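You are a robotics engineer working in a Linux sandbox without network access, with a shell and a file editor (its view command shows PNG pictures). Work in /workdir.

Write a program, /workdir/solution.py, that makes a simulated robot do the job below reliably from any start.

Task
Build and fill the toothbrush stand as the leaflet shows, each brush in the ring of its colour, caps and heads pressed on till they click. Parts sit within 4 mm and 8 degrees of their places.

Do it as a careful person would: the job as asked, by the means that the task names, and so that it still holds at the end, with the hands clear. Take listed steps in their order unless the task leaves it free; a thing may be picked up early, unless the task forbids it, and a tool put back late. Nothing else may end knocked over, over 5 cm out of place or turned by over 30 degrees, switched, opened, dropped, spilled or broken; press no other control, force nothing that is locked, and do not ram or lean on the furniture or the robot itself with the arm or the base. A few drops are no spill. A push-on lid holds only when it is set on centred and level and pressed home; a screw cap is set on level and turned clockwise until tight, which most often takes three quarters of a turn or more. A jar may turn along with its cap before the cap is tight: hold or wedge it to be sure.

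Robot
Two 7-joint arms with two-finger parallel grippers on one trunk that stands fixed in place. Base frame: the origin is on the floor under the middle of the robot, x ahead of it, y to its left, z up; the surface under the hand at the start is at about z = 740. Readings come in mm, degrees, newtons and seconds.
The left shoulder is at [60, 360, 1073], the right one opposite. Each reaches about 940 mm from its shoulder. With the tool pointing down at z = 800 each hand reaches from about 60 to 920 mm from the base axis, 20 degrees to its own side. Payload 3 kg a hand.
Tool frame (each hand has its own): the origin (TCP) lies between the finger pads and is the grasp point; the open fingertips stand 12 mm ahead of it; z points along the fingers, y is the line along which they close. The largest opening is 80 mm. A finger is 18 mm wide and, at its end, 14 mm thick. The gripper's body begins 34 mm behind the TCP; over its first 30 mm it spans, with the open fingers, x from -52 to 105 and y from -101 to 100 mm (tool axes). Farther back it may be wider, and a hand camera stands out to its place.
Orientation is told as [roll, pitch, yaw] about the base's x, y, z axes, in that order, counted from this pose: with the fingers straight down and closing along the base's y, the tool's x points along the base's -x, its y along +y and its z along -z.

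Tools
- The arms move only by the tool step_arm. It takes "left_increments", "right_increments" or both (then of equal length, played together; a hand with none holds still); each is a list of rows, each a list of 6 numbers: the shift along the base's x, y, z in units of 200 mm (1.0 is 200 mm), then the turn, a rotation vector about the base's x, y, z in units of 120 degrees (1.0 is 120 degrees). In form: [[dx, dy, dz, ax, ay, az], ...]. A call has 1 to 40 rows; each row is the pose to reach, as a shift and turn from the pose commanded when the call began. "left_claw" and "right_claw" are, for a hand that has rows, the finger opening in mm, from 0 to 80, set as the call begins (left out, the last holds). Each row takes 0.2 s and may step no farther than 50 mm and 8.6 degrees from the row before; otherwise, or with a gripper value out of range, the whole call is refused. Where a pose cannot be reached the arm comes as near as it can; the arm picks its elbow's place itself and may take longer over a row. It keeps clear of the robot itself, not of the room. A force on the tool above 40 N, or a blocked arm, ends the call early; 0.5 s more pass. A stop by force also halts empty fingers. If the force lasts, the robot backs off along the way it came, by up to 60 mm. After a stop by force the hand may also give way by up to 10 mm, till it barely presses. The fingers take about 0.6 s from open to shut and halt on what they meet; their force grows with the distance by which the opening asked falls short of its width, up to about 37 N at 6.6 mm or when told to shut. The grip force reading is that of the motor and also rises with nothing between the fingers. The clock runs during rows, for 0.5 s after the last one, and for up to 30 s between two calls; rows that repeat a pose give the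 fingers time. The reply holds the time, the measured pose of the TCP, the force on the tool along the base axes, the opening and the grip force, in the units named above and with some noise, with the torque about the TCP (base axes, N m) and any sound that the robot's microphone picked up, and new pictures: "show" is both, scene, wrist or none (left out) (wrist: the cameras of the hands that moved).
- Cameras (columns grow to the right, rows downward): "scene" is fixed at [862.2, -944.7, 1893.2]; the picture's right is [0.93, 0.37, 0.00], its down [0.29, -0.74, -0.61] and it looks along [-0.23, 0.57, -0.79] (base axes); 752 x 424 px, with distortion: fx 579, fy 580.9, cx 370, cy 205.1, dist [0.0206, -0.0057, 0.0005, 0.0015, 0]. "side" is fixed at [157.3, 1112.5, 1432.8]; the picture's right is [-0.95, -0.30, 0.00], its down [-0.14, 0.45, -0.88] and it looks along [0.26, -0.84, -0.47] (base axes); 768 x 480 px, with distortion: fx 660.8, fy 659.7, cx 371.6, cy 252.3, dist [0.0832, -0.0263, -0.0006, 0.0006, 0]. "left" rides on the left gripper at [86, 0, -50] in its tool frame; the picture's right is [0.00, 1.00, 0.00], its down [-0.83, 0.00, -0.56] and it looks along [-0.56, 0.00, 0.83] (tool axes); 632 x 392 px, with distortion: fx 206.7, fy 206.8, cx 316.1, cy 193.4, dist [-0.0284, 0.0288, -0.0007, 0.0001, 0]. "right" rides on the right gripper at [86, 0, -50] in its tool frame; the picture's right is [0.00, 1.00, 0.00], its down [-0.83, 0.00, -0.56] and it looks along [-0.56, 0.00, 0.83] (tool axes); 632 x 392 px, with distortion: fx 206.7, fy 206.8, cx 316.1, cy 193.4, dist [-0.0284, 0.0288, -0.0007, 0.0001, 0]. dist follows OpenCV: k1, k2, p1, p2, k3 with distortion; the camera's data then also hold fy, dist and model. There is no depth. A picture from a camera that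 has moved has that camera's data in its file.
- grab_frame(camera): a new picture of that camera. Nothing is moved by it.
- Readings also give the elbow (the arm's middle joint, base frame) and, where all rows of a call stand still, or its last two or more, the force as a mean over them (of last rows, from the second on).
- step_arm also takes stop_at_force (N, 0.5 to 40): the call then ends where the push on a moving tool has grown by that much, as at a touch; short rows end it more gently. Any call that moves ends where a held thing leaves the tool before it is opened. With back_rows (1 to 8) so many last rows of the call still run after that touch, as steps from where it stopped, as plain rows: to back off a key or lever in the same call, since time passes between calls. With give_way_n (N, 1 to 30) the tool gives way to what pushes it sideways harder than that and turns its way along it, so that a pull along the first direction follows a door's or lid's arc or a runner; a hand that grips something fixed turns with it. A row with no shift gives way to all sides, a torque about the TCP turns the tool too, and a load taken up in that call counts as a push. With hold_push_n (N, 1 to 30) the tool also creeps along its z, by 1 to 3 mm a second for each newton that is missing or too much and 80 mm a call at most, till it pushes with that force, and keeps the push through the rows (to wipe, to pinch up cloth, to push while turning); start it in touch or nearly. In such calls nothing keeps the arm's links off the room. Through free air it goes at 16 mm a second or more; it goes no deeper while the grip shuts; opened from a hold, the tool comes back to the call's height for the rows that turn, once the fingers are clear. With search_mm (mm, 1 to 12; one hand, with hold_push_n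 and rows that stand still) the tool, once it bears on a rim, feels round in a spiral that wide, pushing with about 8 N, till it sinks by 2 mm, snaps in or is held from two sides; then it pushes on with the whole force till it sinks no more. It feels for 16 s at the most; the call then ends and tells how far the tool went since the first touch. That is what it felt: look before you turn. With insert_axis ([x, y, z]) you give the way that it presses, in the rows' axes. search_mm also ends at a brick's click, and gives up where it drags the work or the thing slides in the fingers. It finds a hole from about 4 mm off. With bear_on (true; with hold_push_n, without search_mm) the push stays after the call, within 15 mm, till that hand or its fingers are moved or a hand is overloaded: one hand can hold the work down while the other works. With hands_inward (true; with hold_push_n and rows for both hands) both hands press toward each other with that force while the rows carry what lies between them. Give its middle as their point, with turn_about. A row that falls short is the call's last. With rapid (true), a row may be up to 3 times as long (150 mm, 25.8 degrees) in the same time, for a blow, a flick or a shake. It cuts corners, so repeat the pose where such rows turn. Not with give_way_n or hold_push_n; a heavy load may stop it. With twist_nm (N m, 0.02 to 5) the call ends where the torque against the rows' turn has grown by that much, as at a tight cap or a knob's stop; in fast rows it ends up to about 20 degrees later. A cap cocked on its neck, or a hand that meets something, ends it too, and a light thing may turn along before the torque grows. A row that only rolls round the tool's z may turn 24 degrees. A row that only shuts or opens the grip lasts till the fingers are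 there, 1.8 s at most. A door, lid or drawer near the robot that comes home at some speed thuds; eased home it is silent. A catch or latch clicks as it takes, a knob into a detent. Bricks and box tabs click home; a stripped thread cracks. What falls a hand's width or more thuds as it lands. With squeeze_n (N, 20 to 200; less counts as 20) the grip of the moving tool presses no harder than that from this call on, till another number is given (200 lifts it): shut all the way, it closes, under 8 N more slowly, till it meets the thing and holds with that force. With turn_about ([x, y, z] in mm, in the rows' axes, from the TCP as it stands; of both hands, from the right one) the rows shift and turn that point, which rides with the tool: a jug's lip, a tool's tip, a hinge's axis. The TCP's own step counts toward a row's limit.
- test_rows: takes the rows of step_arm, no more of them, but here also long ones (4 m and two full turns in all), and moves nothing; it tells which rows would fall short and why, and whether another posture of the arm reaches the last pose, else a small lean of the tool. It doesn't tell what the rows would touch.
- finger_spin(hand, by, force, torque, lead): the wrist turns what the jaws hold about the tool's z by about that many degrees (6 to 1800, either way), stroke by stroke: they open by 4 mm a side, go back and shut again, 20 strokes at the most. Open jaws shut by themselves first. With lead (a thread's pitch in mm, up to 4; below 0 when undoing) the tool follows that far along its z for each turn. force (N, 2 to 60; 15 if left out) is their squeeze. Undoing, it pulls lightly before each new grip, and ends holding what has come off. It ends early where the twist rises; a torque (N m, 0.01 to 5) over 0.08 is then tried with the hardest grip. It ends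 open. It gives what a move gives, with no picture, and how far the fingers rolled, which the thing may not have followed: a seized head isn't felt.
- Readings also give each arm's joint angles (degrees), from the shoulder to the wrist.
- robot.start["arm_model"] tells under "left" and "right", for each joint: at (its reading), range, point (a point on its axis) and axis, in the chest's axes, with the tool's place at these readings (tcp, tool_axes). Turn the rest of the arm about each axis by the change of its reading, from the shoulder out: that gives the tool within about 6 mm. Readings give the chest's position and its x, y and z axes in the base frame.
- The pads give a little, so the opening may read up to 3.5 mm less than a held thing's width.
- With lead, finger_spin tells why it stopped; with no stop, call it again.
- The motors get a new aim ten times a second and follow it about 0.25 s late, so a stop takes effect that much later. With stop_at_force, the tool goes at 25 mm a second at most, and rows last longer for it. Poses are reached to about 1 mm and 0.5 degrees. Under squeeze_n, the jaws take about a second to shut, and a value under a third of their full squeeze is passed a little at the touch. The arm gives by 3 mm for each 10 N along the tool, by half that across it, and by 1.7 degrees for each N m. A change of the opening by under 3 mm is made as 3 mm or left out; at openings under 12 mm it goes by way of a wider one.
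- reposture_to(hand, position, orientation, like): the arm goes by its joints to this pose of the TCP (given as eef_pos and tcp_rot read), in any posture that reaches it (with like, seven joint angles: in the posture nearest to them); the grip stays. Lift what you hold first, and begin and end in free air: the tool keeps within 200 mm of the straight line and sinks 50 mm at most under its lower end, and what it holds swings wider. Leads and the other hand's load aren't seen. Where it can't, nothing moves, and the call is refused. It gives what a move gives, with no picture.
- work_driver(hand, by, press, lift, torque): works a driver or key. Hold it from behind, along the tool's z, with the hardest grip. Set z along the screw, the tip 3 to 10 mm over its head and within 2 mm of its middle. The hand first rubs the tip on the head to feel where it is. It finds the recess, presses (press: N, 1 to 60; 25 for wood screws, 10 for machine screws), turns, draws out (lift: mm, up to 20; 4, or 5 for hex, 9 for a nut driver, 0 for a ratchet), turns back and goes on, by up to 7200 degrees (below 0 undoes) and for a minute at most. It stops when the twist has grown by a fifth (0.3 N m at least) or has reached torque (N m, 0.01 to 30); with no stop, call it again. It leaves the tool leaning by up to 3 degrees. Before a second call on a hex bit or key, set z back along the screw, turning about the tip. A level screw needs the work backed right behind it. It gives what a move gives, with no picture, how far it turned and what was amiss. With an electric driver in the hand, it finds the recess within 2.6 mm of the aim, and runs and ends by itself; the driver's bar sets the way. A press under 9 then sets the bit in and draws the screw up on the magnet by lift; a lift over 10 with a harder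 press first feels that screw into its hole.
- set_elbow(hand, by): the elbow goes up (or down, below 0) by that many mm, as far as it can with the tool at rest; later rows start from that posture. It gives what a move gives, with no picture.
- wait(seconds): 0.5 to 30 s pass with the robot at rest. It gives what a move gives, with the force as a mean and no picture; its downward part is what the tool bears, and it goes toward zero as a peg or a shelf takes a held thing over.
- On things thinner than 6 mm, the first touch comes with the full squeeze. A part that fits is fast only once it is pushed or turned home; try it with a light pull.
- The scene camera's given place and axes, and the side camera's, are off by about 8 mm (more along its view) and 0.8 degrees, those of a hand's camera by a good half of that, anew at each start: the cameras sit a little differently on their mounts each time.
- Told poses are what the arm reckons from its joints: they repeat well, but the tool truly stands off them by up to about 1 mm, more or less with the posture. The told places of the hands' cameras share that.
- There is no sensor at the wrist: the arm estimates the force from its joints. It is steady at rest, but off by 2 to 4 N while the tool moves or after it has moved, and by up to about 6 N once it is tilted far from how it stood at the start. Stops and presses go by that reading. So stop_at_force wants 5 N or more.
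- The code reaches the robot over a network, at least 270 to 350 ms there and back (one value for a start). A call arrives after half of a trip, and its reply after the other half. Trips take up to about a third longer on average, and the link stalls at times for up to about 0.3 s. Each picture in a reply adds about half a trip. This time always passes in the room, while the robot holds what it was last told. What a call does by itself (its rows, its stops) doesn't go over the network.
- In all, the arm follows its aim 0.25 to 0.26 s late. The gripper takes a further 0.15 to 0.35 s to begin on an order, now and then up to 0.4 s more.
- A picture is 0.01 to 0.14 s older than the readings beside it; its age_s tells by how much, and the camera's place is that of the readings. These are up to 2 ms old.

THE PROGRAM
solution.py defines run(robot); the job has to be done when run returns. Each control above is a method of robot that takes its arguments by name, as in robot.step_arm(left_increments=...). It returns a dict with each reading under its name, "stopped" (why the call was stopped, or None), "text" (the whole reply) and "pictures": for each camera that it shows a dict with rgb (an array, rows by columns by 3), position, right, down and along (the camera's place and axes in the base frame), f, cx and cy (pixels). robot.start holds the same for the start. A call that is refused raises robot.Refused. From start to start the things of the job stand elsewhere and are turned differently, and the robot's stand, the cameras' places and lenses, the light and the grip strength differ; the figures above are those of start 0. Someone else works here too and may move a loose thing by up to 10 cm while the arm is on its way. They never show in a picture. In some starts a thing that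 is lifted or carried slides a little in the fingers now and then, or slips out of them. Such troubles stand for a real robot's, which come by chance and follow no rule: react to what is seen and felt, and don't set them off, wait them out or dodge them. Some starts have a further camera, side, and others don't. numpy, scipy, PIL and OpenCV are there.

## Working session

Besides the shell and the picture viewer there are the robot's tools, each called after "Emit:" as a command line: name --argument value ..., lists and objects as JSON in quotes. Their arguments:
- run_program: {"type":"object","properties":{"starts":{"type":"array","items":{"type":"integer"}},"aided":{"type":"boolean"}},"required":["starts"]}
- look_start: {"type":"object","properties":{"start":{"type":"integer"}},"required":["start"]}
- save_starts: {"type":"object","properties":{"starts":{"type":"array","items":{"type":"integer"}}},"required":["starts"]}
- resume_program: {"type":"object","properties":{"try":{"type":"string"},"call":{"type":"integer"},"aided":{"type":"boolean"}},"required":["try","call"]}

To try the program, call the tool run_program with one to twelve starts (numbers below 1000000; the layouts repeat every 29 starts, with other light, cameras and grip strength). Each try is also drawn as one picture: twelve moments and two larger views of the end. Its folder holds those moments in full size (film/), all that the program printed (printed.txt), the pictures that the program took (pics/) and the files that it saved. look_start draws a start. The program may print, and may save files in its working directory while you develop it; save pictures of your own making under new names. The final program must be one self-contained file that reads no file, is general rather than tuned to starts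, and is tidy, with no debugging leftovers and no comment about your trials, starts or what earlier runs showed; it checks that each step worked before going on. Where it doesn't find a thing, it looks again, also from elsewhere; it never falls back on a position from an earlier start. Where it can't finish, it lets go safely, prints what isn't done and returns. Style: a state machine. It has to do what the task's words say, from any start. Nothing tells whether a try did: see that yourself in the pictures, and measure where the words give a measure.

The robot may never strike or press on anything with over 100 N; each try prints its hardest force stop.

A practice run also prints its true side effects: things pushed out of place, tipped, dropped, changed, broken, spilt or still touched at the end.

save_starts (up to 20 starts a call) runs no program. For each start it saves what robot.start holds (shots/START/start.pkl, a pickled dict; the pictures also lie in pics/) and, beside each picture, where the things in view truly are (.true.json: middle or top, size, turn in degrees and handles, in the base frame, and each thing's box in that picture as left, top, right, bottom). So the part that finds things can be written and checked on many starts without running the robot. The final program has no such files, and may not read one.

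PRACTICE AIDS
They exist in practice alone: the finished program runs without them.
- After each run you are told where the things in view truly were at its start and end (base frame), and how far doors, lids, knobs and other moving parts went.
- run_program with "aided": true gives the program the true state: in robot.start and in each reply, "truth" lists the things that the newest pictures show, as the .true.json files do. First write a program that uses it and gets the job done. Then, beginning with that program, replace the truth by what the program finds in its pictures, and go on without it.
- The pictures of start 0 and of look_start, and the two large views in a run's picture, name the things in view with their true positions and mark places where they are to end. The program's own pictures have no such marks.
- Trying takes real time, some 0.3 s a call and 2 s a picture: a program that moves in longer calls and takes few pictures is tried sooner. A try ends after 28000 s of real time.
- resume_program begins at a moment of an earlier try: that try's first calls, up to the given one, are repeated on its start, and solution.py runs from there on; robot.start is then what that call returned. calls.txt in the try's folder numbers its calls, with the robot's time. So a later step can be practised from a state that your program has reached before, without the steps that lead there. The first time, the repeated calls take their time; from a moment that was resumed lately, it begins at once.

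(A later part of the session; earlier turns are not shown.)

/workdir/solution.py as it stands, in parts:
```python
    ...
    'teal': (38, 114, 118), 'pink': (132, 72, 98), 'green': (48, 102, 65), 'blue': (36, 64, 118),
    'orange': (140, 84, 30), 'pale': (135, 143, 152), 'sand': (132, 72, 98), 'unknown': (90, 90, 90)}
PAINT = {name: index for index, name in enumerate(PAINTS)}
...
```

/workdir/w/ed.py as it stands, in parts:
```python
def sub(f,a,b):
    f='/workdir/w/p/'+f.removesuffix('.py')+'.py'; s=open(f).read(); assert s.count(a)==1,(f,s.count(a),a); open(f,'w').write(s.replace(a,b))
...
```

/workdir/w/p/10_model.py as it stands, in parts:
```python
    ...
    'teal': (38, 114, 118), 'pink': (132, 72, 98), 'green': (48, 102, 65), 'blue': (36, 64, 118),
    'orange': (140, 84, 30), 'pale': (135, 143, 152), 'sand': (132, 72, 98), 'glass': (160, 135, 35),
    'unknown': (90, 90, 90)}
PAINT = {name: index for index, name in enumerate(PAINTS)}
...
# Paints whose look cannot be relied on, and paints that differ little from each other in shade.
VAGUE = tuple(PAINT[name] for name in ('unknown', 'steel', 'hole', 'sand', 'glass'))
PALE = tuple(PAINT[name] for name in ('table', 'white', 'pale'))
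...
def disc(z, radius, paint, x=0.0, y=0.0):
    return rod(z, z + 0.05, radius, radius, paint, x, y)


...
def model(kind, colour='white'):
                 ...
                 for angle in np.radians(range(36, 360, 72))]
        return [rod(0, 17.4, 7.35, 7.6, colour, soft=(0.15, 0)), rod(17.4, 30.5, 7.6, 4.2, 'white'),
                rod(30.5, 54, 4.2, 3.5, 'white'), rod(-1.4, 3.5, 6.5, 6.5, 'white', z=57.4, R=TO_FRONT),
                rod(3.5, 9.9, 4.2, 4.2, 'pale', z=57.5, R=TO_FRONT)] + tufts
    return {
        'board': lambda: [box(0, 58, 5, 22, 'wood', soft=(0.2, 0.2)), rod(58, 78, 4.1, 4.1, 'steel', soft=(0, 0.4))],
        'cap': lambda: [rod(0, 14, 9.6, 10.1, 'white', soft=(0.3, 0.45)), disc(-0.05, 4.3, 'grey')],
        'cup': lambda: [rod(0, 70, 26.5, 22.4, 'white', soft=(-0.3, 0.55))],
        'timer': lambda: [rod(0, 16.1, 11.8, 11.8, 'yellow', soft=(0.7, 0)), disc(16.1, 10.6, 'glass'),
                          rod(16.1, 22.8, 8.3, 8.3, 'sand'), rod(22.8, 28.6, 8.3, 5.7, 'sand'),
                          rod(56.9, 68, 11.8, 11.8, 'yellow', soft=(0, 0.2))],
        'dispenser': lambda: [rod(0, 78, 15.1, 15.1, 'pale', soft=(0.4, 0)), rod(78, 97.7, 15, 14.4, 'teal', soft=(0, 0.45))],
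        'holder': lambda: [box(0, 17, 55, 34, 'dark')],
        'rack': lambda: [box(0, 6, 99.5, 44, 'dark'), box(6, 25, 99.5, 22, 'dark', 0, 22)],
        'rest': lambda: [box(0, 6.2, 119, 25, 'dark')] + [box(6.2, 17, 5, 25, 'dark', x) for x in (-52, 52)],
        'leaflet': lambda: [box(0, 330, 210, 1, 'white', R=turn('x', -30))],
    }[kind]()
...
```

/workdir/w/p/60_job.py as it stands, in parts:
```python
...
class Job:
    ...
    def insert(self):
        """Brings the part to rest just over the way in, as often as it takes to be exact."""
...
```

```bash
cd /workdir/w; sed -n 331,620p p/60_job*; cat tail.py x_drop.py build.py
```

```text
        if share <= SURE:
            if self.tries % 3 == 2:
                return self.scan
            part.pose = self.trails.get(part, part.pose) if self.tries % 3 == 0 else part.pose
            return self.find
        self.trails.pop(self.lost.pop(0), None)
        return self.next_step

    # ------------------------------------------------------ states: doing a step

    def next_step(self):
        """Ticks off a part that is in its seat and goes on with what is most urgent."""
        if self.giving_up:
            return self.finish
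        if self.lost:
            return self.find
        if self.arm.part:
            return self.carry
        for part in self.spare_parts():
            if part in self.clicked or (self.in_seat(part) and not HANDLING[part.kind].clicks):
                part.join(self.base.group)
                part.height, self.placed[self.step] = TABLE + self.step.place[2], part
                break
        step = next((step for step in STEPS if step not in self.placed), None)
        if step is None:
            return self.inspect if self.inspections < 2 else self.finish
        if step != self.step:
            self.step, self.tries, self.setbacks = step, 0, []
        return self.plan

    def plan(self):
        """Picks the part, the arm and the grip for the present step."""
        self.count_try()
        self.arm.raise_elbow()
        if self.arm.is_twisted:
            self.park()
        for thing in self.base.group:
            thing.level()

        def cost(way):
            yaw = heading(way.part.pose * way.grip.pose)
            return way.cost + 8 * sum(arm is way.arm and abs(wrap(yaw - tried)) < 25 for arm, tried in self.setbacks)

        parts = [part for part in self.spare_parts() if self.in_seat(part, HANDLING[part.kind].entry)] or self.spare_parts()
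        for way in sorted(ways_to_seat(self.arms, parts, self.seat(), self.obstacles, self.table), key=cost):
            pick, place = way.part.pose * way.grip.pose, way.end.pose * way.grip.pose
            self.use(way.arm)
            over = [tool.raised(max(pick.p[2], place.p[2]) + 100 - tool.p[2]) for tool in (pick, place)]
            if self.arm.can_follow(self.arm.route(over[0], self.obstacles) + [pick] + over + [place]):
                self.way, self.part = way, way.part
                return self.approach
        if length(self.arm.pose.p - self.arm.home.p) < 20:
            raise GiveUp
        self.park()
        return self.plan

    def approach(self):
        """Comes down over the part, measuring it on the way."""
        part, self.views = self.part, []
        for gap in (60, 8):
            tool = part.pose * self.way.grip.pose
            goal = tool.raised(self.headroom(tool) + gap)
            self.views.append(self.arm.move(goal, look=True) if self.views else self.go(goal, True, self.way.opening))
            if not self.track(self.views, part):
                self.lost.append(part)
            self.notice_moves()
            if self.lost:
                return self.next_step
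        return self.grasp

    def grasp(self):
        """Lowers the fingers round the part, shuts them and measures how it sits between them."""
        arm, part, over = self.arm, self.part, self.arm.pose
        tool = part.pose * self.way.grip.pose
        arm.move(Pose((*tool.p[:2], over.p[2] - 4), tool.R))
        arm.feel(tool, 10, 3.5)
        if not arm.stopped:
            self.views.append(arm.look())
            if self.track(self.views[-1:], part) and self.track(self.views, part):
                view = arm.grip(0, look=True)
                if abs(arm.opening - self.way.grip.width) < 5:
                    adjust([view], {part: (0.1, 2, 0.03, 0.3, 0.05, 1)}, self.scene, frame=arm.pose)
                    self.scene.remove(part)
                    part.join([])
                    arm.hold(part)
                    self.misses = self.slides = 0
                    return self.lower if self.clicks and self.in_seat(part, self.entry - 3) else self.carry
                arm.grip(self.way.opening)
        self.setbacks.append((arm, heading(tool)))
        self.lost.append(part)
        arm.move(Pose((*arm.pose.p[:2], over.p[2] + 40), over.R))
        return self.next_step

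    def carry(self):
        if self.way.to_seat and crowding(self.tool_for(0), self.way.opening, self.obstacles) == np.inf:
            return self.set_down
        self.views = [self.go(self.tool_for(self.entry + 40), look=True)]
        if self.way.to_seat:
            return self.align
        self.arm.move(self.tool_for(14))
        return self.lower

    def align(self):
        """Brings the part down towards its counterpart, measuring both on the way."""
        arm = self.arm
        for gap in (24, 9):
            if not self.track_stand():
                return self.next_step
            self.views.append(arm.move(self.tool_for(self.entry + gap), look=True))
            pose = self.slides < 3 and shifted_in_hand(self.views[-2:], self.scene, self.misses > 0)
            if pose and self.part.kind == 'cap':
                if self.tries < 6:
                    return self.set_down
            elif pose:
                self.part.pose, arm.in_hand = pose, arm.pose.inverse() * pose
                self.slides += 1
                return self.carry
        return self.insert if self.track_stand() else self.next_step

    def insert(self):
        """Brings the part to rest just over the way in, as often as it takes to be exact."""
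        arm, goal, error = self.arm, self.tool_for(self.entry + 2), np.zeros(3)
        for allowed in (0.35, 0.4, 0.45, 0.55, 0.7):
            aim = goal.shifted(error / 2)
            arm.call([aim.shifted((2.5, 2.5, 5))] + [aim.raised(height) for height in (4, 3, 2, 1, 0)])
            error = (self.part.pose.p - self.target().p) * (1, 1, 0)
            if length(error) < allowed:
                break
        return self.lower

    def lower(self):
        """Lowers the part till it bears on something, and a little harder if it sticks on its way in."""
        arm = self.arm
        arm.feel(arm.pose.raised(-self.height() - (7 if self.way.to_seat else 13)), 8, 1.2 if self.entry < 30 else 2.0)
        if not self.way.to_seat:
            return self.release
        if self.clicks:
            return self.press if self.height() < self.entry - 2.5 else self.missed
        if 2.5 < self.height() < self.entry - 0.8:
            arm.feel(arm.pose.raised(-self.height() - 9), 15, 1.2)
        return self.release if self.height() < min(self.entry, 10) - 3.5 else self.missed

    def missed(self):
        """The part stands on a rim: by turns it is measured anew and feels for the way in."""
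        arm, height = self.arm, self.height()
        self.misses, self.slides = self.misses + 1, 0
        if self.misses > MOST_MISSES:
            return self.set_down
        if self.misses % 2 == 0:
            arm.call([arm.pose] * 3, hold_push_n=10, search_mm=3, insert_axis=[0, 0, -1])
            if self.height() < height - 1.8:
                return self.lower
        self.views = [arm.move(arm.pose.raised(self.entry + 40 - self.height()), look=True, step=15)]
        return self.align

    def press(self):
        """Presses a cap or a head on till it clicks."""
        for force, depth in ((26, 14), (34, 24)):
            if not self.arm.heard_click:
                self.arm.feel(self.arm.pose.raised(-self.height() - depth), force, 1.0)
        return self.release if self.arm.heard_click or self.part.kind == 'cap' else self.missed

    def push_home(self):
        """Presses with shut fingertips on a cap that sits on its pin but has not clicked."""
        arm, top = self.arm, self.part.pose.apply((0, 0, self.part.skeleton[:, 2].max()))
        axes = arm.pose.R
        tool = Pose(top - axes @ (FINGER_HALF_WIDTH * np.clip(-12 * axes[2, 0], -1, 1), 0, FINGER_TIP), axes)
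        arm.grip(0)
        arm.move(tool.raised(20), tool.raised(6), step=15)
        arm.feel(tool.raised(-22), 32, 1.0)
        if arm.heard_click or length(arm.pose.p - tool.p) < 4:
            self.clicked.add(self.part)
        arm.move(tool.raised(50), step=15)
        return self.next_step

    def set_down(self):
        """Chooses a bare place for the held part, so that it can be taken anew."""
        arm, part = self.arm, self.part
        self.count_try()
        arm.move(arm.pose.raised(np.clip(self.entry + 40 - self.height(), 0, 120)), step=15)
        grip = Grip(arm.in_hand.inverse(), self.way.grip.width, 0)
        ends = [end._replace(cost=rank / 2) for rank, place in enumerate(free_spots(part, [arm], self.obstacles, self.table))
                for end in spot_ends(part, place, self.obstacles, self.table)]
        for way in best(transfers([arm], part, [grip], ends, self.obstacles), count=40):
            if arm.can_follow(arm.route(way.end.pose * grip.pose, self.obstacles)):
                self.way = way
                return self.carry
        raise GiveUp

    def release(self):
        arm, part, target = self.arm, self.part, self.target()
        if self.clicks and arm.heard_click:
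            self.clicked.add(part)
        arm.grip(self.way.opening)
        part.pose, part.height = target, None
        self.scene.append(part)
        return self.verify

    def verify(self):
        """Draws the hand off the part and checks where the part has stayed."""
        arm, part = self.arm, self.part
        over = arm.pose.raised(self.headroom(arm.pose))
        self.views = [arm.move(over.raised(gap), look=True, step=15) for gap in (6, 50)]
        self.notice_moves()
        if not self.way.to_seat:
            part.pose = part.pose.raised(TABLE - part.points[:, 2].min())
            if part.origin.lean < TOPPLED and self.track(self.views, part, STANDING) \
                    and belief(self.views, part, self.scene) > SURE:
                part.height = TABLE
                return self.next_step
            self.lost.insert(0, part)
            return self.finish if self.giving_up else self.examine
        self.track_stand()
        part.pose = self.target()
        if part not in self.clicked:
            if not self.track(self.views, part, ASKEW):
                self.lost.append(part)
            elif part.kind == 'cap' and self.in_seat(part, 4):
                return self.push_home
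        return self.next_step

    def inspect(self):
        """Looks round the finished stand and takes up again any step whose part has left it."""
        self.inspections += 1
        self.views = self.look_at(self.base, 330, (5, -12, 5))
        if self.track_stand():
            for step, part in list(self.placed.items()):
                if part not in self.clicked and quality(self.views, part, self.scene)[1] > 40 \
                        and coverage(self.views, part, self.scene) < 0.2:
                    del self.placed[step]
                    self.step, self.tries = step, 0
                    self.lost.append(part)
        return self.next_step if self.lost else self.finish

    # ----------------------------------------------------------- states: trouble

    def slipped(self):
        """The part has fallen out of the fingers."""
        part = self.part
        part.pose, part.height = upright(*part.centre[:2], TABLE, part.pose.yaw), None
        self.scene.append(part)
        self.lost.insert(0, part)
        self.arm.move(self.arm.pose.raised(60), claw=self.way.opening)
        self.robot.wait(seconds=3)
        return self.next_step

    def back_off(self):
        """The arm was held up: it rises and tries again."""
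        arm = self.arm
        self.setbacks.append((arm, heading(arm.pose)))
        with contextlib.suppress(Blocked, self.robot.Refused):
            arm.move(arm.pose.raised(40))
            arm.raise_elbow()
        self.count_try()
        if not self.calibrated:
            return self.refine if self.base in self.scene else self.survey
        return self.set_down if arm.part else self.next_step

    def give_up(self):
        """Sets down what the hand holds, or failing that lowers it on to whatever is under it."""
        arm, first = self.arm, not self.giving_up
        self.giving_up, self.tries = True, 0
        if arm.part and first:
            return self.set_down
        if arm.part:
            with contextlib.suppress(Slipped, Blocked, self.robot.Refused):
                arm.feel(arm.pose.raised(TABLE - 5 - arm.part.points[:, 2].min()), 8, 4.0)
                arm.grip(self.way.opening)
                arm.move(arm.pose.raised(120))
        return self.finish

    def finish(self):
        """Takes the hand away and tells what is not done."""
        try:
            self.go(self.arm.home)
        except (Slipped, Blocked, self.robot.Refused):
            print('A hand could not be taken back to its place.')
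        missing = [str(Thing(step.kind, Pose(), step.colour)) for step in STEPS if step not in self.placed]
        print(f'Not done: {", ".join(missing)}.' if missing else 'The stand is built and filled.')


def run(robot):
    Job(robot).run()


# ======================= development wrapper
import pickle as _pk, time as _tm, traceback as _tb
np.set_printoptions(suppress=True, linewidth=200, precision=1)
_LOG = []; _G = dict(n=0, t=0, job=None, truth=[], views=[])
def _log(*a):
    with open('log.txt', 'a') as f: print(*a, file=f)
def _ps(P): return f'{P.p} y{P.yaw:.1f} l{P.lean:.1f}'
def _snap(j):
    return [(t.kind, t.colour, t.pose.p.copy(), t.pose.R.copy()) for t in j.scene]
_call = Arm.call
def _c(self, poses, look=False, claw=None, **o):
    goal = poses[-1]
    try: r = _call(self, poses, look, claw, **o)
    except Slipped:
        _log('   SLIPPED', self.pose.p, self.opening, self.stopped); raise
    _log(f"   #{_G['n']} t{r['t']:.0f} {self.name[0]} n{len(poses)} {self.pose.p} h{heading(self.pose):.0f}/{180-self.pose.lean:.0f} e{self.pose.p-goal.p} {length(to_vector(self.pose.R@goal.R.T)):.1f} F{r[self.name+'_wrist_force']} w{self.opening} q3:{self.joints[2]:.0f}",
         o or '', r.get('heard') or '', (self.stopped or '')[15:(260 if 'search_mm' in o else 75)], 'LOOK' if look else '')
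    if look:
        v = r['view']; v.n = _G['n']; v.rec = dict(n=_G['n'], hand=self.name, pic={k: x for k, x in r['pictures'][self.name].items() if k != 'rgb'}, p=self.pose.p, R=self.pose.R, w=self.opening, state=_G.get('state'), truth=r.get('truth'),
            mount=self.lens.mount.copy(), hue=self.lens.hue, scene=_snap(_G['job']), q=r[self.name + '_joint angles'], load=[(t.kind, t.colour, t.pose.p.copy(), t.pose.R.copy()) for t in v.load])
        _G['views'].append(v.rec)
    return r
Arm.call = _c
_cf = Arm.can_follow
def _cf2(self, goals):
    r = _cf(self, goals)
    if not r: _log('   cannot follow', self.name, goals[-1].p, round(heading(goals[-1])), _G['last'].get('text', '')[:300].replace('\n', ' | '))
    return r
Arm.can_follow = _cf2
_adjust = adjust
def adjust(views, freedoms, scene, *a, **k):
    old = {t: t.pose for t in freedoms}
    _adjust(views, freedoms, scene, *a, **k)
    if k.get('calibrate'): _log('  calib', [(x.name, np.round(x.lens.mount, 2).tolist()) for x in _G['job'].arms])
    elif not _G.get('quiet'):
        for t in freedoms:
            q = quality(views, t, scene); ax = views[-1].tool.R
            _log(f'  fit {t} v{len(views)} d(tool){np.round((t.pose.p-old[t].p)@ax,2).tolist()} r{to_vector(t.pose.R@old[t].R.T)@ax} -> {_ps(t.pose)} q{q[0]:.2f}/{q[1]} c{coverage(views,t,scene):.2f}')
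_search = search
def search(views, thing, *a, **k):
    q = _G.get('quiet'); _G['quiet'] = True; t0 = _tm.process_time()
    try: r = _search(views, thing, *a, **k)
    finally: _G['quiet'] = q
    _log(f'  search {thing} {r[0]:.2f} {_ps(r[1])} {_tm.process_time()-t0:.1f}s'); return r
def _quiet(f, tell):
    def g(*a, **k):
        q = _G.get('quiet'); _G['quiet'] = True; t0 = _tm.process_time()
        try: r = f(*a, **k)
        finally: _G['quiet'] = q
        tell(r, *a); return r
    return g
def _tell_shift(r, views, *a):
    if r:
        l = views[-1].load[0].pose; ax = stance(heading(views[-1].tool)); _log(f'  SHIFT {(r.p-l.p)@ax} r{to_vector(r.R@l.R.T)@ax}'); print(f"shift #{_G['n']} {views[-1].load[0].kind}", end='; ')
shifted_in_hand = _quiet(shifted_in_hand, _tell_shift)
locate = _quiet(locate, lambda r, v, t, *a: _log(f'  locate {t} {r[0]:.2f} {_ps(r[1])}'))
orient = _quiet(orient, lambda r, v, t, S: _log(f'  orient {t} {_ps(t.pose)} centre {t.centre} axis {np.round(t.pose.R[:,2],2).tolist()} b{belief(v,t,S):.2f}'))
_STATES = [n for n, f in vars(Job).items() if callable(f) and n not in ('run', '__init__') and f.__code__.co_firstlineno >= Job.survey.__code__.co_firstlineno and f.__code__.co_argcount == 1]
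def _wrap(name, f):
    def g(self):
        _G['state'] = name
        extra = ''
        if name == 'approach': w = self.way; extra = f'{w.part} {w.arm.name} cost {w.cost:.1f} spin {w.end.spin} end {w.end.pose.p} tilt {180-(w.part.pose*w.grip.pose).lean:.0f}>{180-(w.end.pose*w.grip.pose).lean:.0f}'
        if name in ('press', 'release', 'missed', 'lower'): extra = f'height {self.height():.1f} err(tool) {(self.part.pose.p-self.target().p)@stance(heading(self.arm.pose))} heard {self.arm.heard_click}'
        if name in ('find', 'examine'): extra = f'{self.lost[0]} {_ps(self.lost[0].pose)}'
        if name == 'insert': extra = f'target {_ps(self.target())}'
        _log(f"== {name} #{_G['n']} {self.step and (self.step.kind, self.step.colour, self.step.place[0])} {extra}")
        if name in ('missed', 'find', 'scan', 'slipped', 'back_off', 'give_up', 'set_down') or (name == 'plan' and self.tries): print(name, f"#{_G['n']}", self.step and self.step.kind, extra[:12], end='; ')
        if name in ('plan', 'find', 'slipped', 'inspect', 'carry'): _save(self, name)
        return f(self)
    g.__name__ = name
    return g
def _save(j, name):
    import io, os
    class P(_pk.Pickler):
        def persistent_id(s, o):
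            if o is j.robot: return 'robot'
            if isinstance(o, View): return 'view'
            if isinstance(o, type) and o.__name__ in globals() and o.__module__ == Job.__module__: return 'class:' + o.__name__
    os.makedirs('states', exist_ok=True)
    with open(f"states/{_G['n']:04d}_{name}.pkl", 'wb') as f: P(f).dump(vars(j))
def _load(path, robot):
    class U(_pk.Unpickler):
        def persistent_load(s, i): return robot if i == 'robot' else None if i == 'view' else globals()[i[6:]]
    return U(open(path, 'rb')).load()
for _n in _STATES: setattr(Job, _n, _wrap(_n, getattr(Job, _n)))
class _Robot:
    def __init__(s, r): s._r = r
    def __getattr__(s, k):
        f = getattr(s._r, k)
        if k in ('start', 'Refused'): return f
        def g(**kw):
            _G['n'] += 1
            try: _G['last'] = r = f(**kw)
            except s._r.Refused as e: _log('   REFUSED', k, e); raise
            return r
        return g
def run(robot):
    t0 = _tm.process_time(); robot = _Robot(robot)
    if RESUME:
        j = Job.__new__(Job); j.__dict__.update(_load(RESUME, robot)); j.views = []
        _G['n'] = int(RESUME.split('/')[-1][:4]); j.survey = getattr(j, RESUME.split('/')[-1][5:-4])
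        for a in j.arms: a.read(robot.start)
    else: j = Job(robot)
    _G['job'] = j
    try: j.run()
    except Exception: _log(_tb.format_exc()); print(_tb.format_exc()[-600:])
    finally:
        _pk.dump(_G['views'], open('views.pkl', 'wb')); print(f"| placed {len(j.placed)} calls {_G['n']} cpu {_tm.process_time()-t0:.0f}")

# ======================= experiment: let parts fall on purpose
_carry = Job.carry
def carry(self):
    if 'drops' not in _G:
        rng = np.random.default_rng(int(abs(sum(self.robot.start['left_eef_pos']) * 10)) + SEED)
        kinds = rng.choice(KINDS, NDROP, replace=False)
        _G['drops'] = {rng.choice([i for i, s in enumerate(STEPS) if s.kind == k]): rng.uniform(0.15, 0.9) for k in kinds}
    i = STEPS.index(self.step)
    if i in _G['drops'] and self.way.to_seat:
        f = _G['drops'].pop(i); arm = self.arm
        poses = sum(arm.through(arm.route(self.tool_for(self.entry + 40), self.obstacles), 32, 7.8), [])
        poses = poses[:max(2, int(f * len(poses)))]
        arm.move(*poses[1::3], poses[-1])
        _log('   DROP', self.part, self.part.pose.p); print(f"DROP #{_G['n']} {self.part}", end='; ')
        arm.call([arm.pose.shifted((poses[-1].p - poses[-2].p) * 0.3)] * 2, claw=min(80, arm.opening + 6))
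        arm.part = None
        raise Slipped
    return _carry(self)
Job.carry = carry
KINDS = ['board', 'shelf', 'cap', 'handle', 'head', 'timer', 'dispenser', 'cup']; NDROP = 3; SEED = 0
import glob,sys
s=''.join(open(f).read() for f in sorted(glob.glob('/workdir/w/p/*.py')))
if 'final' not in sys.argv:
    r=[a for a in sys.argv[1:] if a.endswith('.pkl')]
    s+=open('/workdir/w/tail.py').read()+f'\nRESUME = {r[0] if r else None!r}\n'
    for a in sys.argv[1:]:
        if a.endswith('.py'): s+=open(a).read()
compile(s,'solution.py','exec'); open('/workdir/solution.py','w').write(s); print(len(s.splitlines()),'lines')
```

```bash
cd /workdir/w; cat t18.py t17.py t19.py; ls /workdir /workdir/tries 2>/dev/null | head -120
```

```text
# offline survey on the first views of runs
from dev import *
import dev
for run in sys.argv[1:]:
    R=load_run(run); L=lenses(); j=Job.__new__(Job); j.unseen=expected_groups(); j.base=j.unseen[0][0]; j.scene=[]; j.rounds=9
    rs=[r for r in R.values() if r['state']=='survey']; j.views=[rview(r,L[r['hand']]) for r in rs]
    T={}
    for r in rs:
        for t in r['truth'] or (): T[(t['name'],tuple(t['centre']))]=t
    shares=[]; sg=dev.search_group
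    def rec(v,g,*a):
        r=sg(v,g,*a); shares.append(f'{g[0].kind[:4]}{r[0]:.2f}'); return r
    dev.search_group=rec; j.identify(); dev.search_group=sg
    err=[min(length(s.pose.p[:2]-t.pose.p[:2]) for s in j.scene if (s.kind,s.colour)==(t.kind,t.colour)) if any((s.kind,s.colour)==(t.kind,t.colour) for s in j.scene) else 999 for t in from_truth(list(T.values()),False)]
    print(run,' '.join(shares[3:]),'max err %.1f'%max(err or [0]),flush=True)
# offline: locate + orient on the find / examine views of runs
from dev import *
for a in sys.argv[1:]:
    run,kind,ns=a.split(':'); R=load_run(run); ns=list(map(int,ns.split('-'))); rs=[r for n,r in R.items() if ns[0]<=n<=ns[1]]
    V=[rview(r) for r in rs]; S=things_of(rs[0]['scene']); c=np.mean([v.eye+v.camera.R[:,2]*(200 if rs[0]['state']=='examine' else 320) for v in V],0)
    t=min([t for t in S if t.kind==kind],key=lambda t:length(t.centre-c)); reach=50+t.radius if rs[0]['state']=='examine' else 230; t0=time.time()
    share,t.pose=locate(V,t,S,t.centre[:2]-reach,t.centre[:2]+reach,[t.pose]); orient(V,t,S)
    print(a,len(V),t,'%.2f'%share,'b%.2f'%belief(V,t,S),t.pose.p,t.pose.R[:,2],'yaw %.0f'%t.pose.yaw,'%.0fs'%(time.time()-t0))
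from dev import *
import dev
for run in sys.argv[1:]:
    R=load_run(run); late=[r for r in R.values() if r['state']=='approach'][0]; S=things_of(late['scene']); M={r['hand']:r['mount'] for r in R.values()}
    L=lenses(M); V=[rview(r,L[r['hand']]) for r in R.values() if r['state']=='survey']; line=run
    for k in ('dispenser','timer'):
        t=[t for t in S if t.kind==k][0]; adjust(V,{t:STANDING},S)
        line+=f' | {k} q{quality(V,t,S)[0]:.2f} c{coverage(V,t,S):.2f}'
        E=[Edges(v,t,S) for v in V]; z=np.concatenate([e.points[:,2] for e in E]); ok=np.concatenate([e.matched() for e in E])
        bins=[-1,1,15,17,22,24,28,30,56,58,67,70] if k=='timer' else [-1,1,77,79,96,99]
        line+=' '+' '.join(f'{b}:{ok[(z>a)&(z<=b)].sum()}/{((z>a)&(z<=b)).sum()}' for a,b in zip(bins,bins[1:]) if ((z>a)&(z<=b)).sum()>8)
    print(line)
/workdir:
pics
runs
shots
solution.py
start0
w
```

```bash
cd /workdir/w; cat dev.py st.py s2.py f.sh ed.py
```

```text
import glob, pickle, sys, time
for _f in sorted(glob.glob('/workdir/w/p/*.py')): exec(compile(open(_f).read(),_f,'exec'))
np.set_printoptions(suppress=True,linewidth=200,precision=2)
def rpy(r): return Rotation.from_euler('xyz',r,degrees=True).as_matrix()@np.diag([-1.,1,-1])
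def lenses(M=None):
    L={h:Lens() for h in('left','right')}
    for h in M or (): L[h].mount=M[h].copy()
    return L
def mkview(d,mounts): return View(d['pic'],Pose(d['pos'],rpy(d['rot'])),d.get('w',80),mounts[d['hand']])
KN={'bamboo base':'base','brush shelf':'shelf','pin cap':'cap','rinsing cup':'cup','sand timer':'timer','side board':'board','toothpaste dispenser':'dispenser'}
def from_truth(T,fixtures=True):
    S=[]
    for t in T:
        n=t['name']; col='white'
        if n in KN: k=KN[n]
        else: col,_,k=n.split()
        S.append(Thing(k,upright(t['centre'][0],t['centre'][1],t['foot_top_z'][0],t['yaw']),col))
    if fixtures:
        B=[t for t in S if t.kind=='board']
        if len(B)==2: S.append(Thing('holder',upright(*(B[0].pose.p+B[1].pose.p)[:2]/2,740,B[0].pose.yaw)))
        for t in [t for t in S if t.kind=='shelf']: S.append(Thing('rest',upright(*t.pose.p[:2],740,t.pose.yaw)))
        H={t.colour:t for t in S if t.kind=='handle'}
        if len(H)==4:
            d=H['blue'].pose.p-H['green'].pose.p; yaw=np.degrees(np.arctan2(d[1],d[0])); c=np.mean([t.pose.p for t in H.values()],0)
            P=upright(c[0],c[1],740,yaw)*Pose((0,-20,0)); S=[t for t in S if t.kind!='head']; S.append(Thing('rack',P))
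            for x,col in zip((-75,-25,25,75),('blue','pink','orange','green')): S.append(Thing('head',P*Pose((x,-29,6)),col))
    return S
def overlay(view,things,scene,f=3,crop=None,gain=1.25):
    im=np.clip(view.image*gain*(0.6+0.4*view.usable[...,None]),0,255).astype(np.uint8)
    im=cv2.resize(im,None,fx=f,fy=f,interpolation=cv2.INTER_CUBIC)
    for t in things:
        e=Edges(view,t,scene)
        if not len(e.points): continue
        for u,ok in zip(e.placed()[1],e.matched()):
            c=tuple(int(v) for v in np.round((u+.5)*f-.5)); cv2.circle(im,c,1,(0,255,0) if ok else (255,0,0),-1)
    if crop is not None: im=im[max(0,int(crop[1]*f)):int(crop[3]*f),max(0,int(crop[0]*f)):int(crop[2]*f)]
    return im
def save(n,rgb): cv2.imwrite(n,rgb[:,:,::-1])
def tile(ims,cols):
    h=max(i.shape[0] for i in ims); w=max(i.shape[1] for i in ims)
    ims=[np.pad(i,((0,h-i.shape[0]),(0,w-i.shape[1]),(0,0))) for i in ims]
    while len(ims)%cols: ims.append(ims[0]*0)
    return np.vstack([np.hstack(ims[i:i+cols]) for i in range(0,len(ims),cols)])
def run_data(s):
    D=pickle.load(open(f'/workdir/runs/008_start{s}/D.pkl','rb')); T={}
    for d in D:
        if d['tag']=='survey':
            for t in d['truth']: T[(t['name'],tuple(t['centre']))]=t
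    return D,list(T.values())
def things_of(rows):
    return [Thing(k,Pose(p,R),c) for k,c,p,R in rows]
def load_run(name):
    import os
    d=glob.glob(f'/workdir/runs/{name}*')[0]; R=pickle.load(open(d+'/views.pkl','rb')); out={}
    F=sorted((f for f in glob.glob(d+'/pics/*.png') if '/000_' not in f),key=lambda f:int(os.path.basename(f).split('_')[0]))
    import json
    J=[json.load(open(f[:-4]+'.json')) for f in F]; i=0
    for r in R:
        for k in range(i,len(F)):
            if np.abs(np.array(J[k]['position'])-np.array(r['pic']['position'])).max()<0.06: i=k+1; r['file']=F[k]; out[r['n']]=r; break
    return out
def rview(r,lens=None):
    if lens is None: lens=Lens(); lens.mount=r['mount'].copy(); lens.hue=r['hue']
    f=r['file']
    pic=dict(r['pic'],rgb=cv2.imread(f)[:,:,::-1].copy()); L=things_of(r['load'])
    return View(pic,Pose(r['p'],r['R']),r['w'],lens,L[0] if L else None)
def zoom(view,things,scene,at,half=(70,50),f=4):
    u=view.project(np.asarray(at,float)); u=np.clip(u,half,view.size-np.array(half))
    return overlay(view,things,scene,f,(u[0]-half[0],u[1]-half[1],u[0]+half[0],u[1]+half[1]))
from dev import *
import dev, geo
class FakeRobot:
    Refused=Exception
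def load_state(run,name):
    import glob
    path=sorted(glob.glob(f'/workdir/runs/{run}/states/{name}*'))[0]
    class U(pickle.Unpickler):
        def persistent_load(s,i): return FakeRobot if i=='robot' else None if i=='view' else getattr(dev,i[6:])
    j=Job.__new__(Job); j.__dict__.update(U(open(path,'rb')).load()); return j
from dev import *
R=load_run(sys.argv[1]); ims=[]
for a in sys.argv[2:]:
    k,ns=a.split(':')
    for n in map(int,ns.split(',')):
        r=R[n]; v=rview(r); S=things_of(r['scene'])
        t=min([t for t in S+v.load if t.kind==k],key=lambda t:length(t.centre-v.tool.p))
        u=v.project(t.points); c=(u.min(0)+u.max(0))/2; h=max(30,(u.max(0)-u.min(0)).max()/2+8); f=200/h
        M=np.array([[f,0,200-f*c[0]],[0,f,200-f*c[1]]]); im=cv2.warpAffine(np.clip(v.image*1.35,0,255),M,(400,400),flags=cv2.INTER_CUBIC).clip(0,255).astype(np.uint8)
        e=Edges(v,t,S)
        if len(e.points):
          for p,ok in zip(e.placed()[1],e.matched()): cv2.circle(im,tuple(int(x) for x in np.round(M@np.r_[p,1])),1,(0,255,0) if ok else (255,0,0),-1)
        cv2.putText(im,f"{n}",(4,14),0,.5,(255,255,0)); ims.append(im)
save('a.png',tile(ims,4))
f () 
{ 
    awk -v a="$2" -v b="$3" '{ if (match($0,/#[0-9]+/)) n=substr($0,RSTART+1,RLENGTH-1)+0; if (n>=a && n<=b) print }' runs/$1/log.txt | cut -c1-${4:-200}
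}
def sub(f,a,b):
    f='/workdir/w/p/'+f.removesuffix('.py')+'.py'; s=open(f).read(); assert s.count(a)==1,(f,s.count(a),a); open(f,'w').write(s.replace(a,b))
def method(f,name,text):
    import re
    f='/workdir/w/p/'+f.removesuffix('.py')+'.py'; s=open(f).read()
    m=re.search(r'^( *)def '+name+r'\(.*?(?=^\1(?:def |@|class |# ---)|^(?:def |class |@|# ---|[A-Z_]+ ?[=,])|\Z)',s,re.S|re.M); assert m,name
    old=m.group(0); tail=old[len(old.rstrip('\n')):]
    open(f,'w').write(s[:m.start()]+text.strip('\n')+tail+s[m.end():])
```

```bash
cd /workdir/w; ls ../runs | tail -30; cat > /tmp/e.py <<'E'
import sys; sys.path.insert(0,'/workdir/w')
from ed import *
sub('10_model',"disc(16.1, 10.6, 'glass')","disc(16.1, 11.8, 'unknown')")
sub('10_model',""" 'sand': (132, 72, 98), 'glass': (160, 135, 35),
    'unknown': (90, 90, 90)}""",""" 'sand': (132, 72, 98), 'unknown': (90, 90, 90)}""")
sub('10_model',"'hole', 'sand', 'glass'))","'hole', 'sand'))")
E
python3 /tmp/e.py; grep -n glass p/*; (time python3 t18.py 019_start145 019_start146 019_start147 > o1.txt) 2>&1 | grep real & python3 t18.py 019_start148 019_start149 019_start150 > o2.txt; wait; cat o1.txt o2.txt
```

```text
012_start101
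012_start103
013_start101
013_start103
014_start101
014_start102
014_start104
014_start105
014_start106
014_start107
015_start101
015_start107
016_start24
017_start122
017_start123
017_start135
017_start136
017_start140
017_start144
018_start123
018_start135
018_start136
018_start140
018_start144
019_start145
019_start146
019_start147
019_start148
019_start149
019_start150
real	0m43.668s
019_start145 base0.99 rest0.87 hold0.92 leaf0.91 rack0.86 cup0.97 cup0.92 disp0.92 time0.76 cap0.97 cap0.82 max err 1.6
019_start146 base0.99 rest0.84 hold0.92 leaf0.97 rack0.84 cup0.98 cup0.97 disp0.83 time0.71 cap0.96 cap0.96 max err 1.4
019_start147 base0.98 rest0.83 hold0.91 leaf0.98 rack0.82 cup0.95 cup0.94 disp0.91 time0.82 cap0.96 cap0.94 max err 1.3
019_start148 base0.98 rest0.87 hold0.89 leaf0.99 rack0.85 cup0.96 cup0.95 disp0.95 time0.86 cap0.98 cap0.95 max err 1.5
019_start149 base0.99 rest0.83 hold0.94 leaf0.98 rack0.89 cup0.97 cup0.95 disp0.93 time0.84 cap0.96 cap0.94 max err 1.1
019_start150 base0.99 rest0.80 hold0.90 leaf0.99 rack0.87 cup0.96 cup0.92 disp0.94 time0.86 cap0.98 cap0.98 max err 1.9
```

```bash
cd /workdir; grep -n "== examine\|== find" runs/01[89]*/log.txt | grep -i "timer" | cut -c1-170; cd w; python3 t17.py 018_start136:timer:456-463
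```

```text
runs/018_start135/log.txt:886:== find #429 ('timer', 'white', 28) timer [ 664.7 -115.2  748.6] y-119.8 l0.0
runs/018_start135/log.txt:897:== examine #435 ('timer', 'white', 28) timer [ 663.5 -114.9  749.1] y-119.8 l1.0
runs/018_start135/log.txt:919:== find #449 ('timer', 'white', 28) timer [ 664.2 -114.1  748.7] y-119.9 l0.7
runs/018_start135/log.txt:930:== examine #455 ('timer', 'white', 28) timer [ 663.1 -113.9  749.3] y-119.8 l1.6
runs/018_start136/log.txt:884:== examine #452 ('timer', 'white', 28) timer [480. 175. 747.] y0.0 l0.0
runs/018_start144/log.txt:759:== find #337 ('timer', 'white', 28) timer [651.5 -64.  747.7] y27.2 l0.0
runs/018_start144/log.txt:771:== examine #344 ('timer', 'white', 28) timer [650.  -63.4 747.9] y-82.8 l0.8
runs/018_start144/log.txt:793:== find #358 ('timer', 'white', 28) timer [651.2 -63.6 747.9] y-82.8 l0.7
runs/018_start144/log.txt:805:== examine #365 ('timer', 'white', 28) timer [650.4 -63.  747.8] y-82.8 l0.8
runs/019_start145/log.txt:756:== find #377 ('timer', 'white', 28) timer [ 337.  -208.1  740. ] y0.3 l0.0
runs/019_start145/log.txt:768:== examine #384 ('timer', 'white', 28) timer [ 331.4 -220.5  754.5] y-112.2 l92.0
runs/019_start146/log.txt:609:== find #273 ('timer', 'white', 28) timer [ 553.  -361.6  740. ] y8.3 l0.0
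runs/019_start146/log.txt:620:== examine #279 ('timer', 'white', 28) timer [ 575.1 -369.7  750.9] y-10.5 l89.4
runs/019_start146/log.txt:661:== examine #303 ('timer', 'white', 28) timer [490.  -15.  740.6] y170.7 l3.0
018_start136:timer:456-463 4 timer 0.96 b0.67 [480.97 174.22 740.  ] [0. 0. 1.] yaw 1 2s
```

```bash
cd /workdir/w; cp -r p p_old5; python3 build.py
```

```text
2053 lines
```

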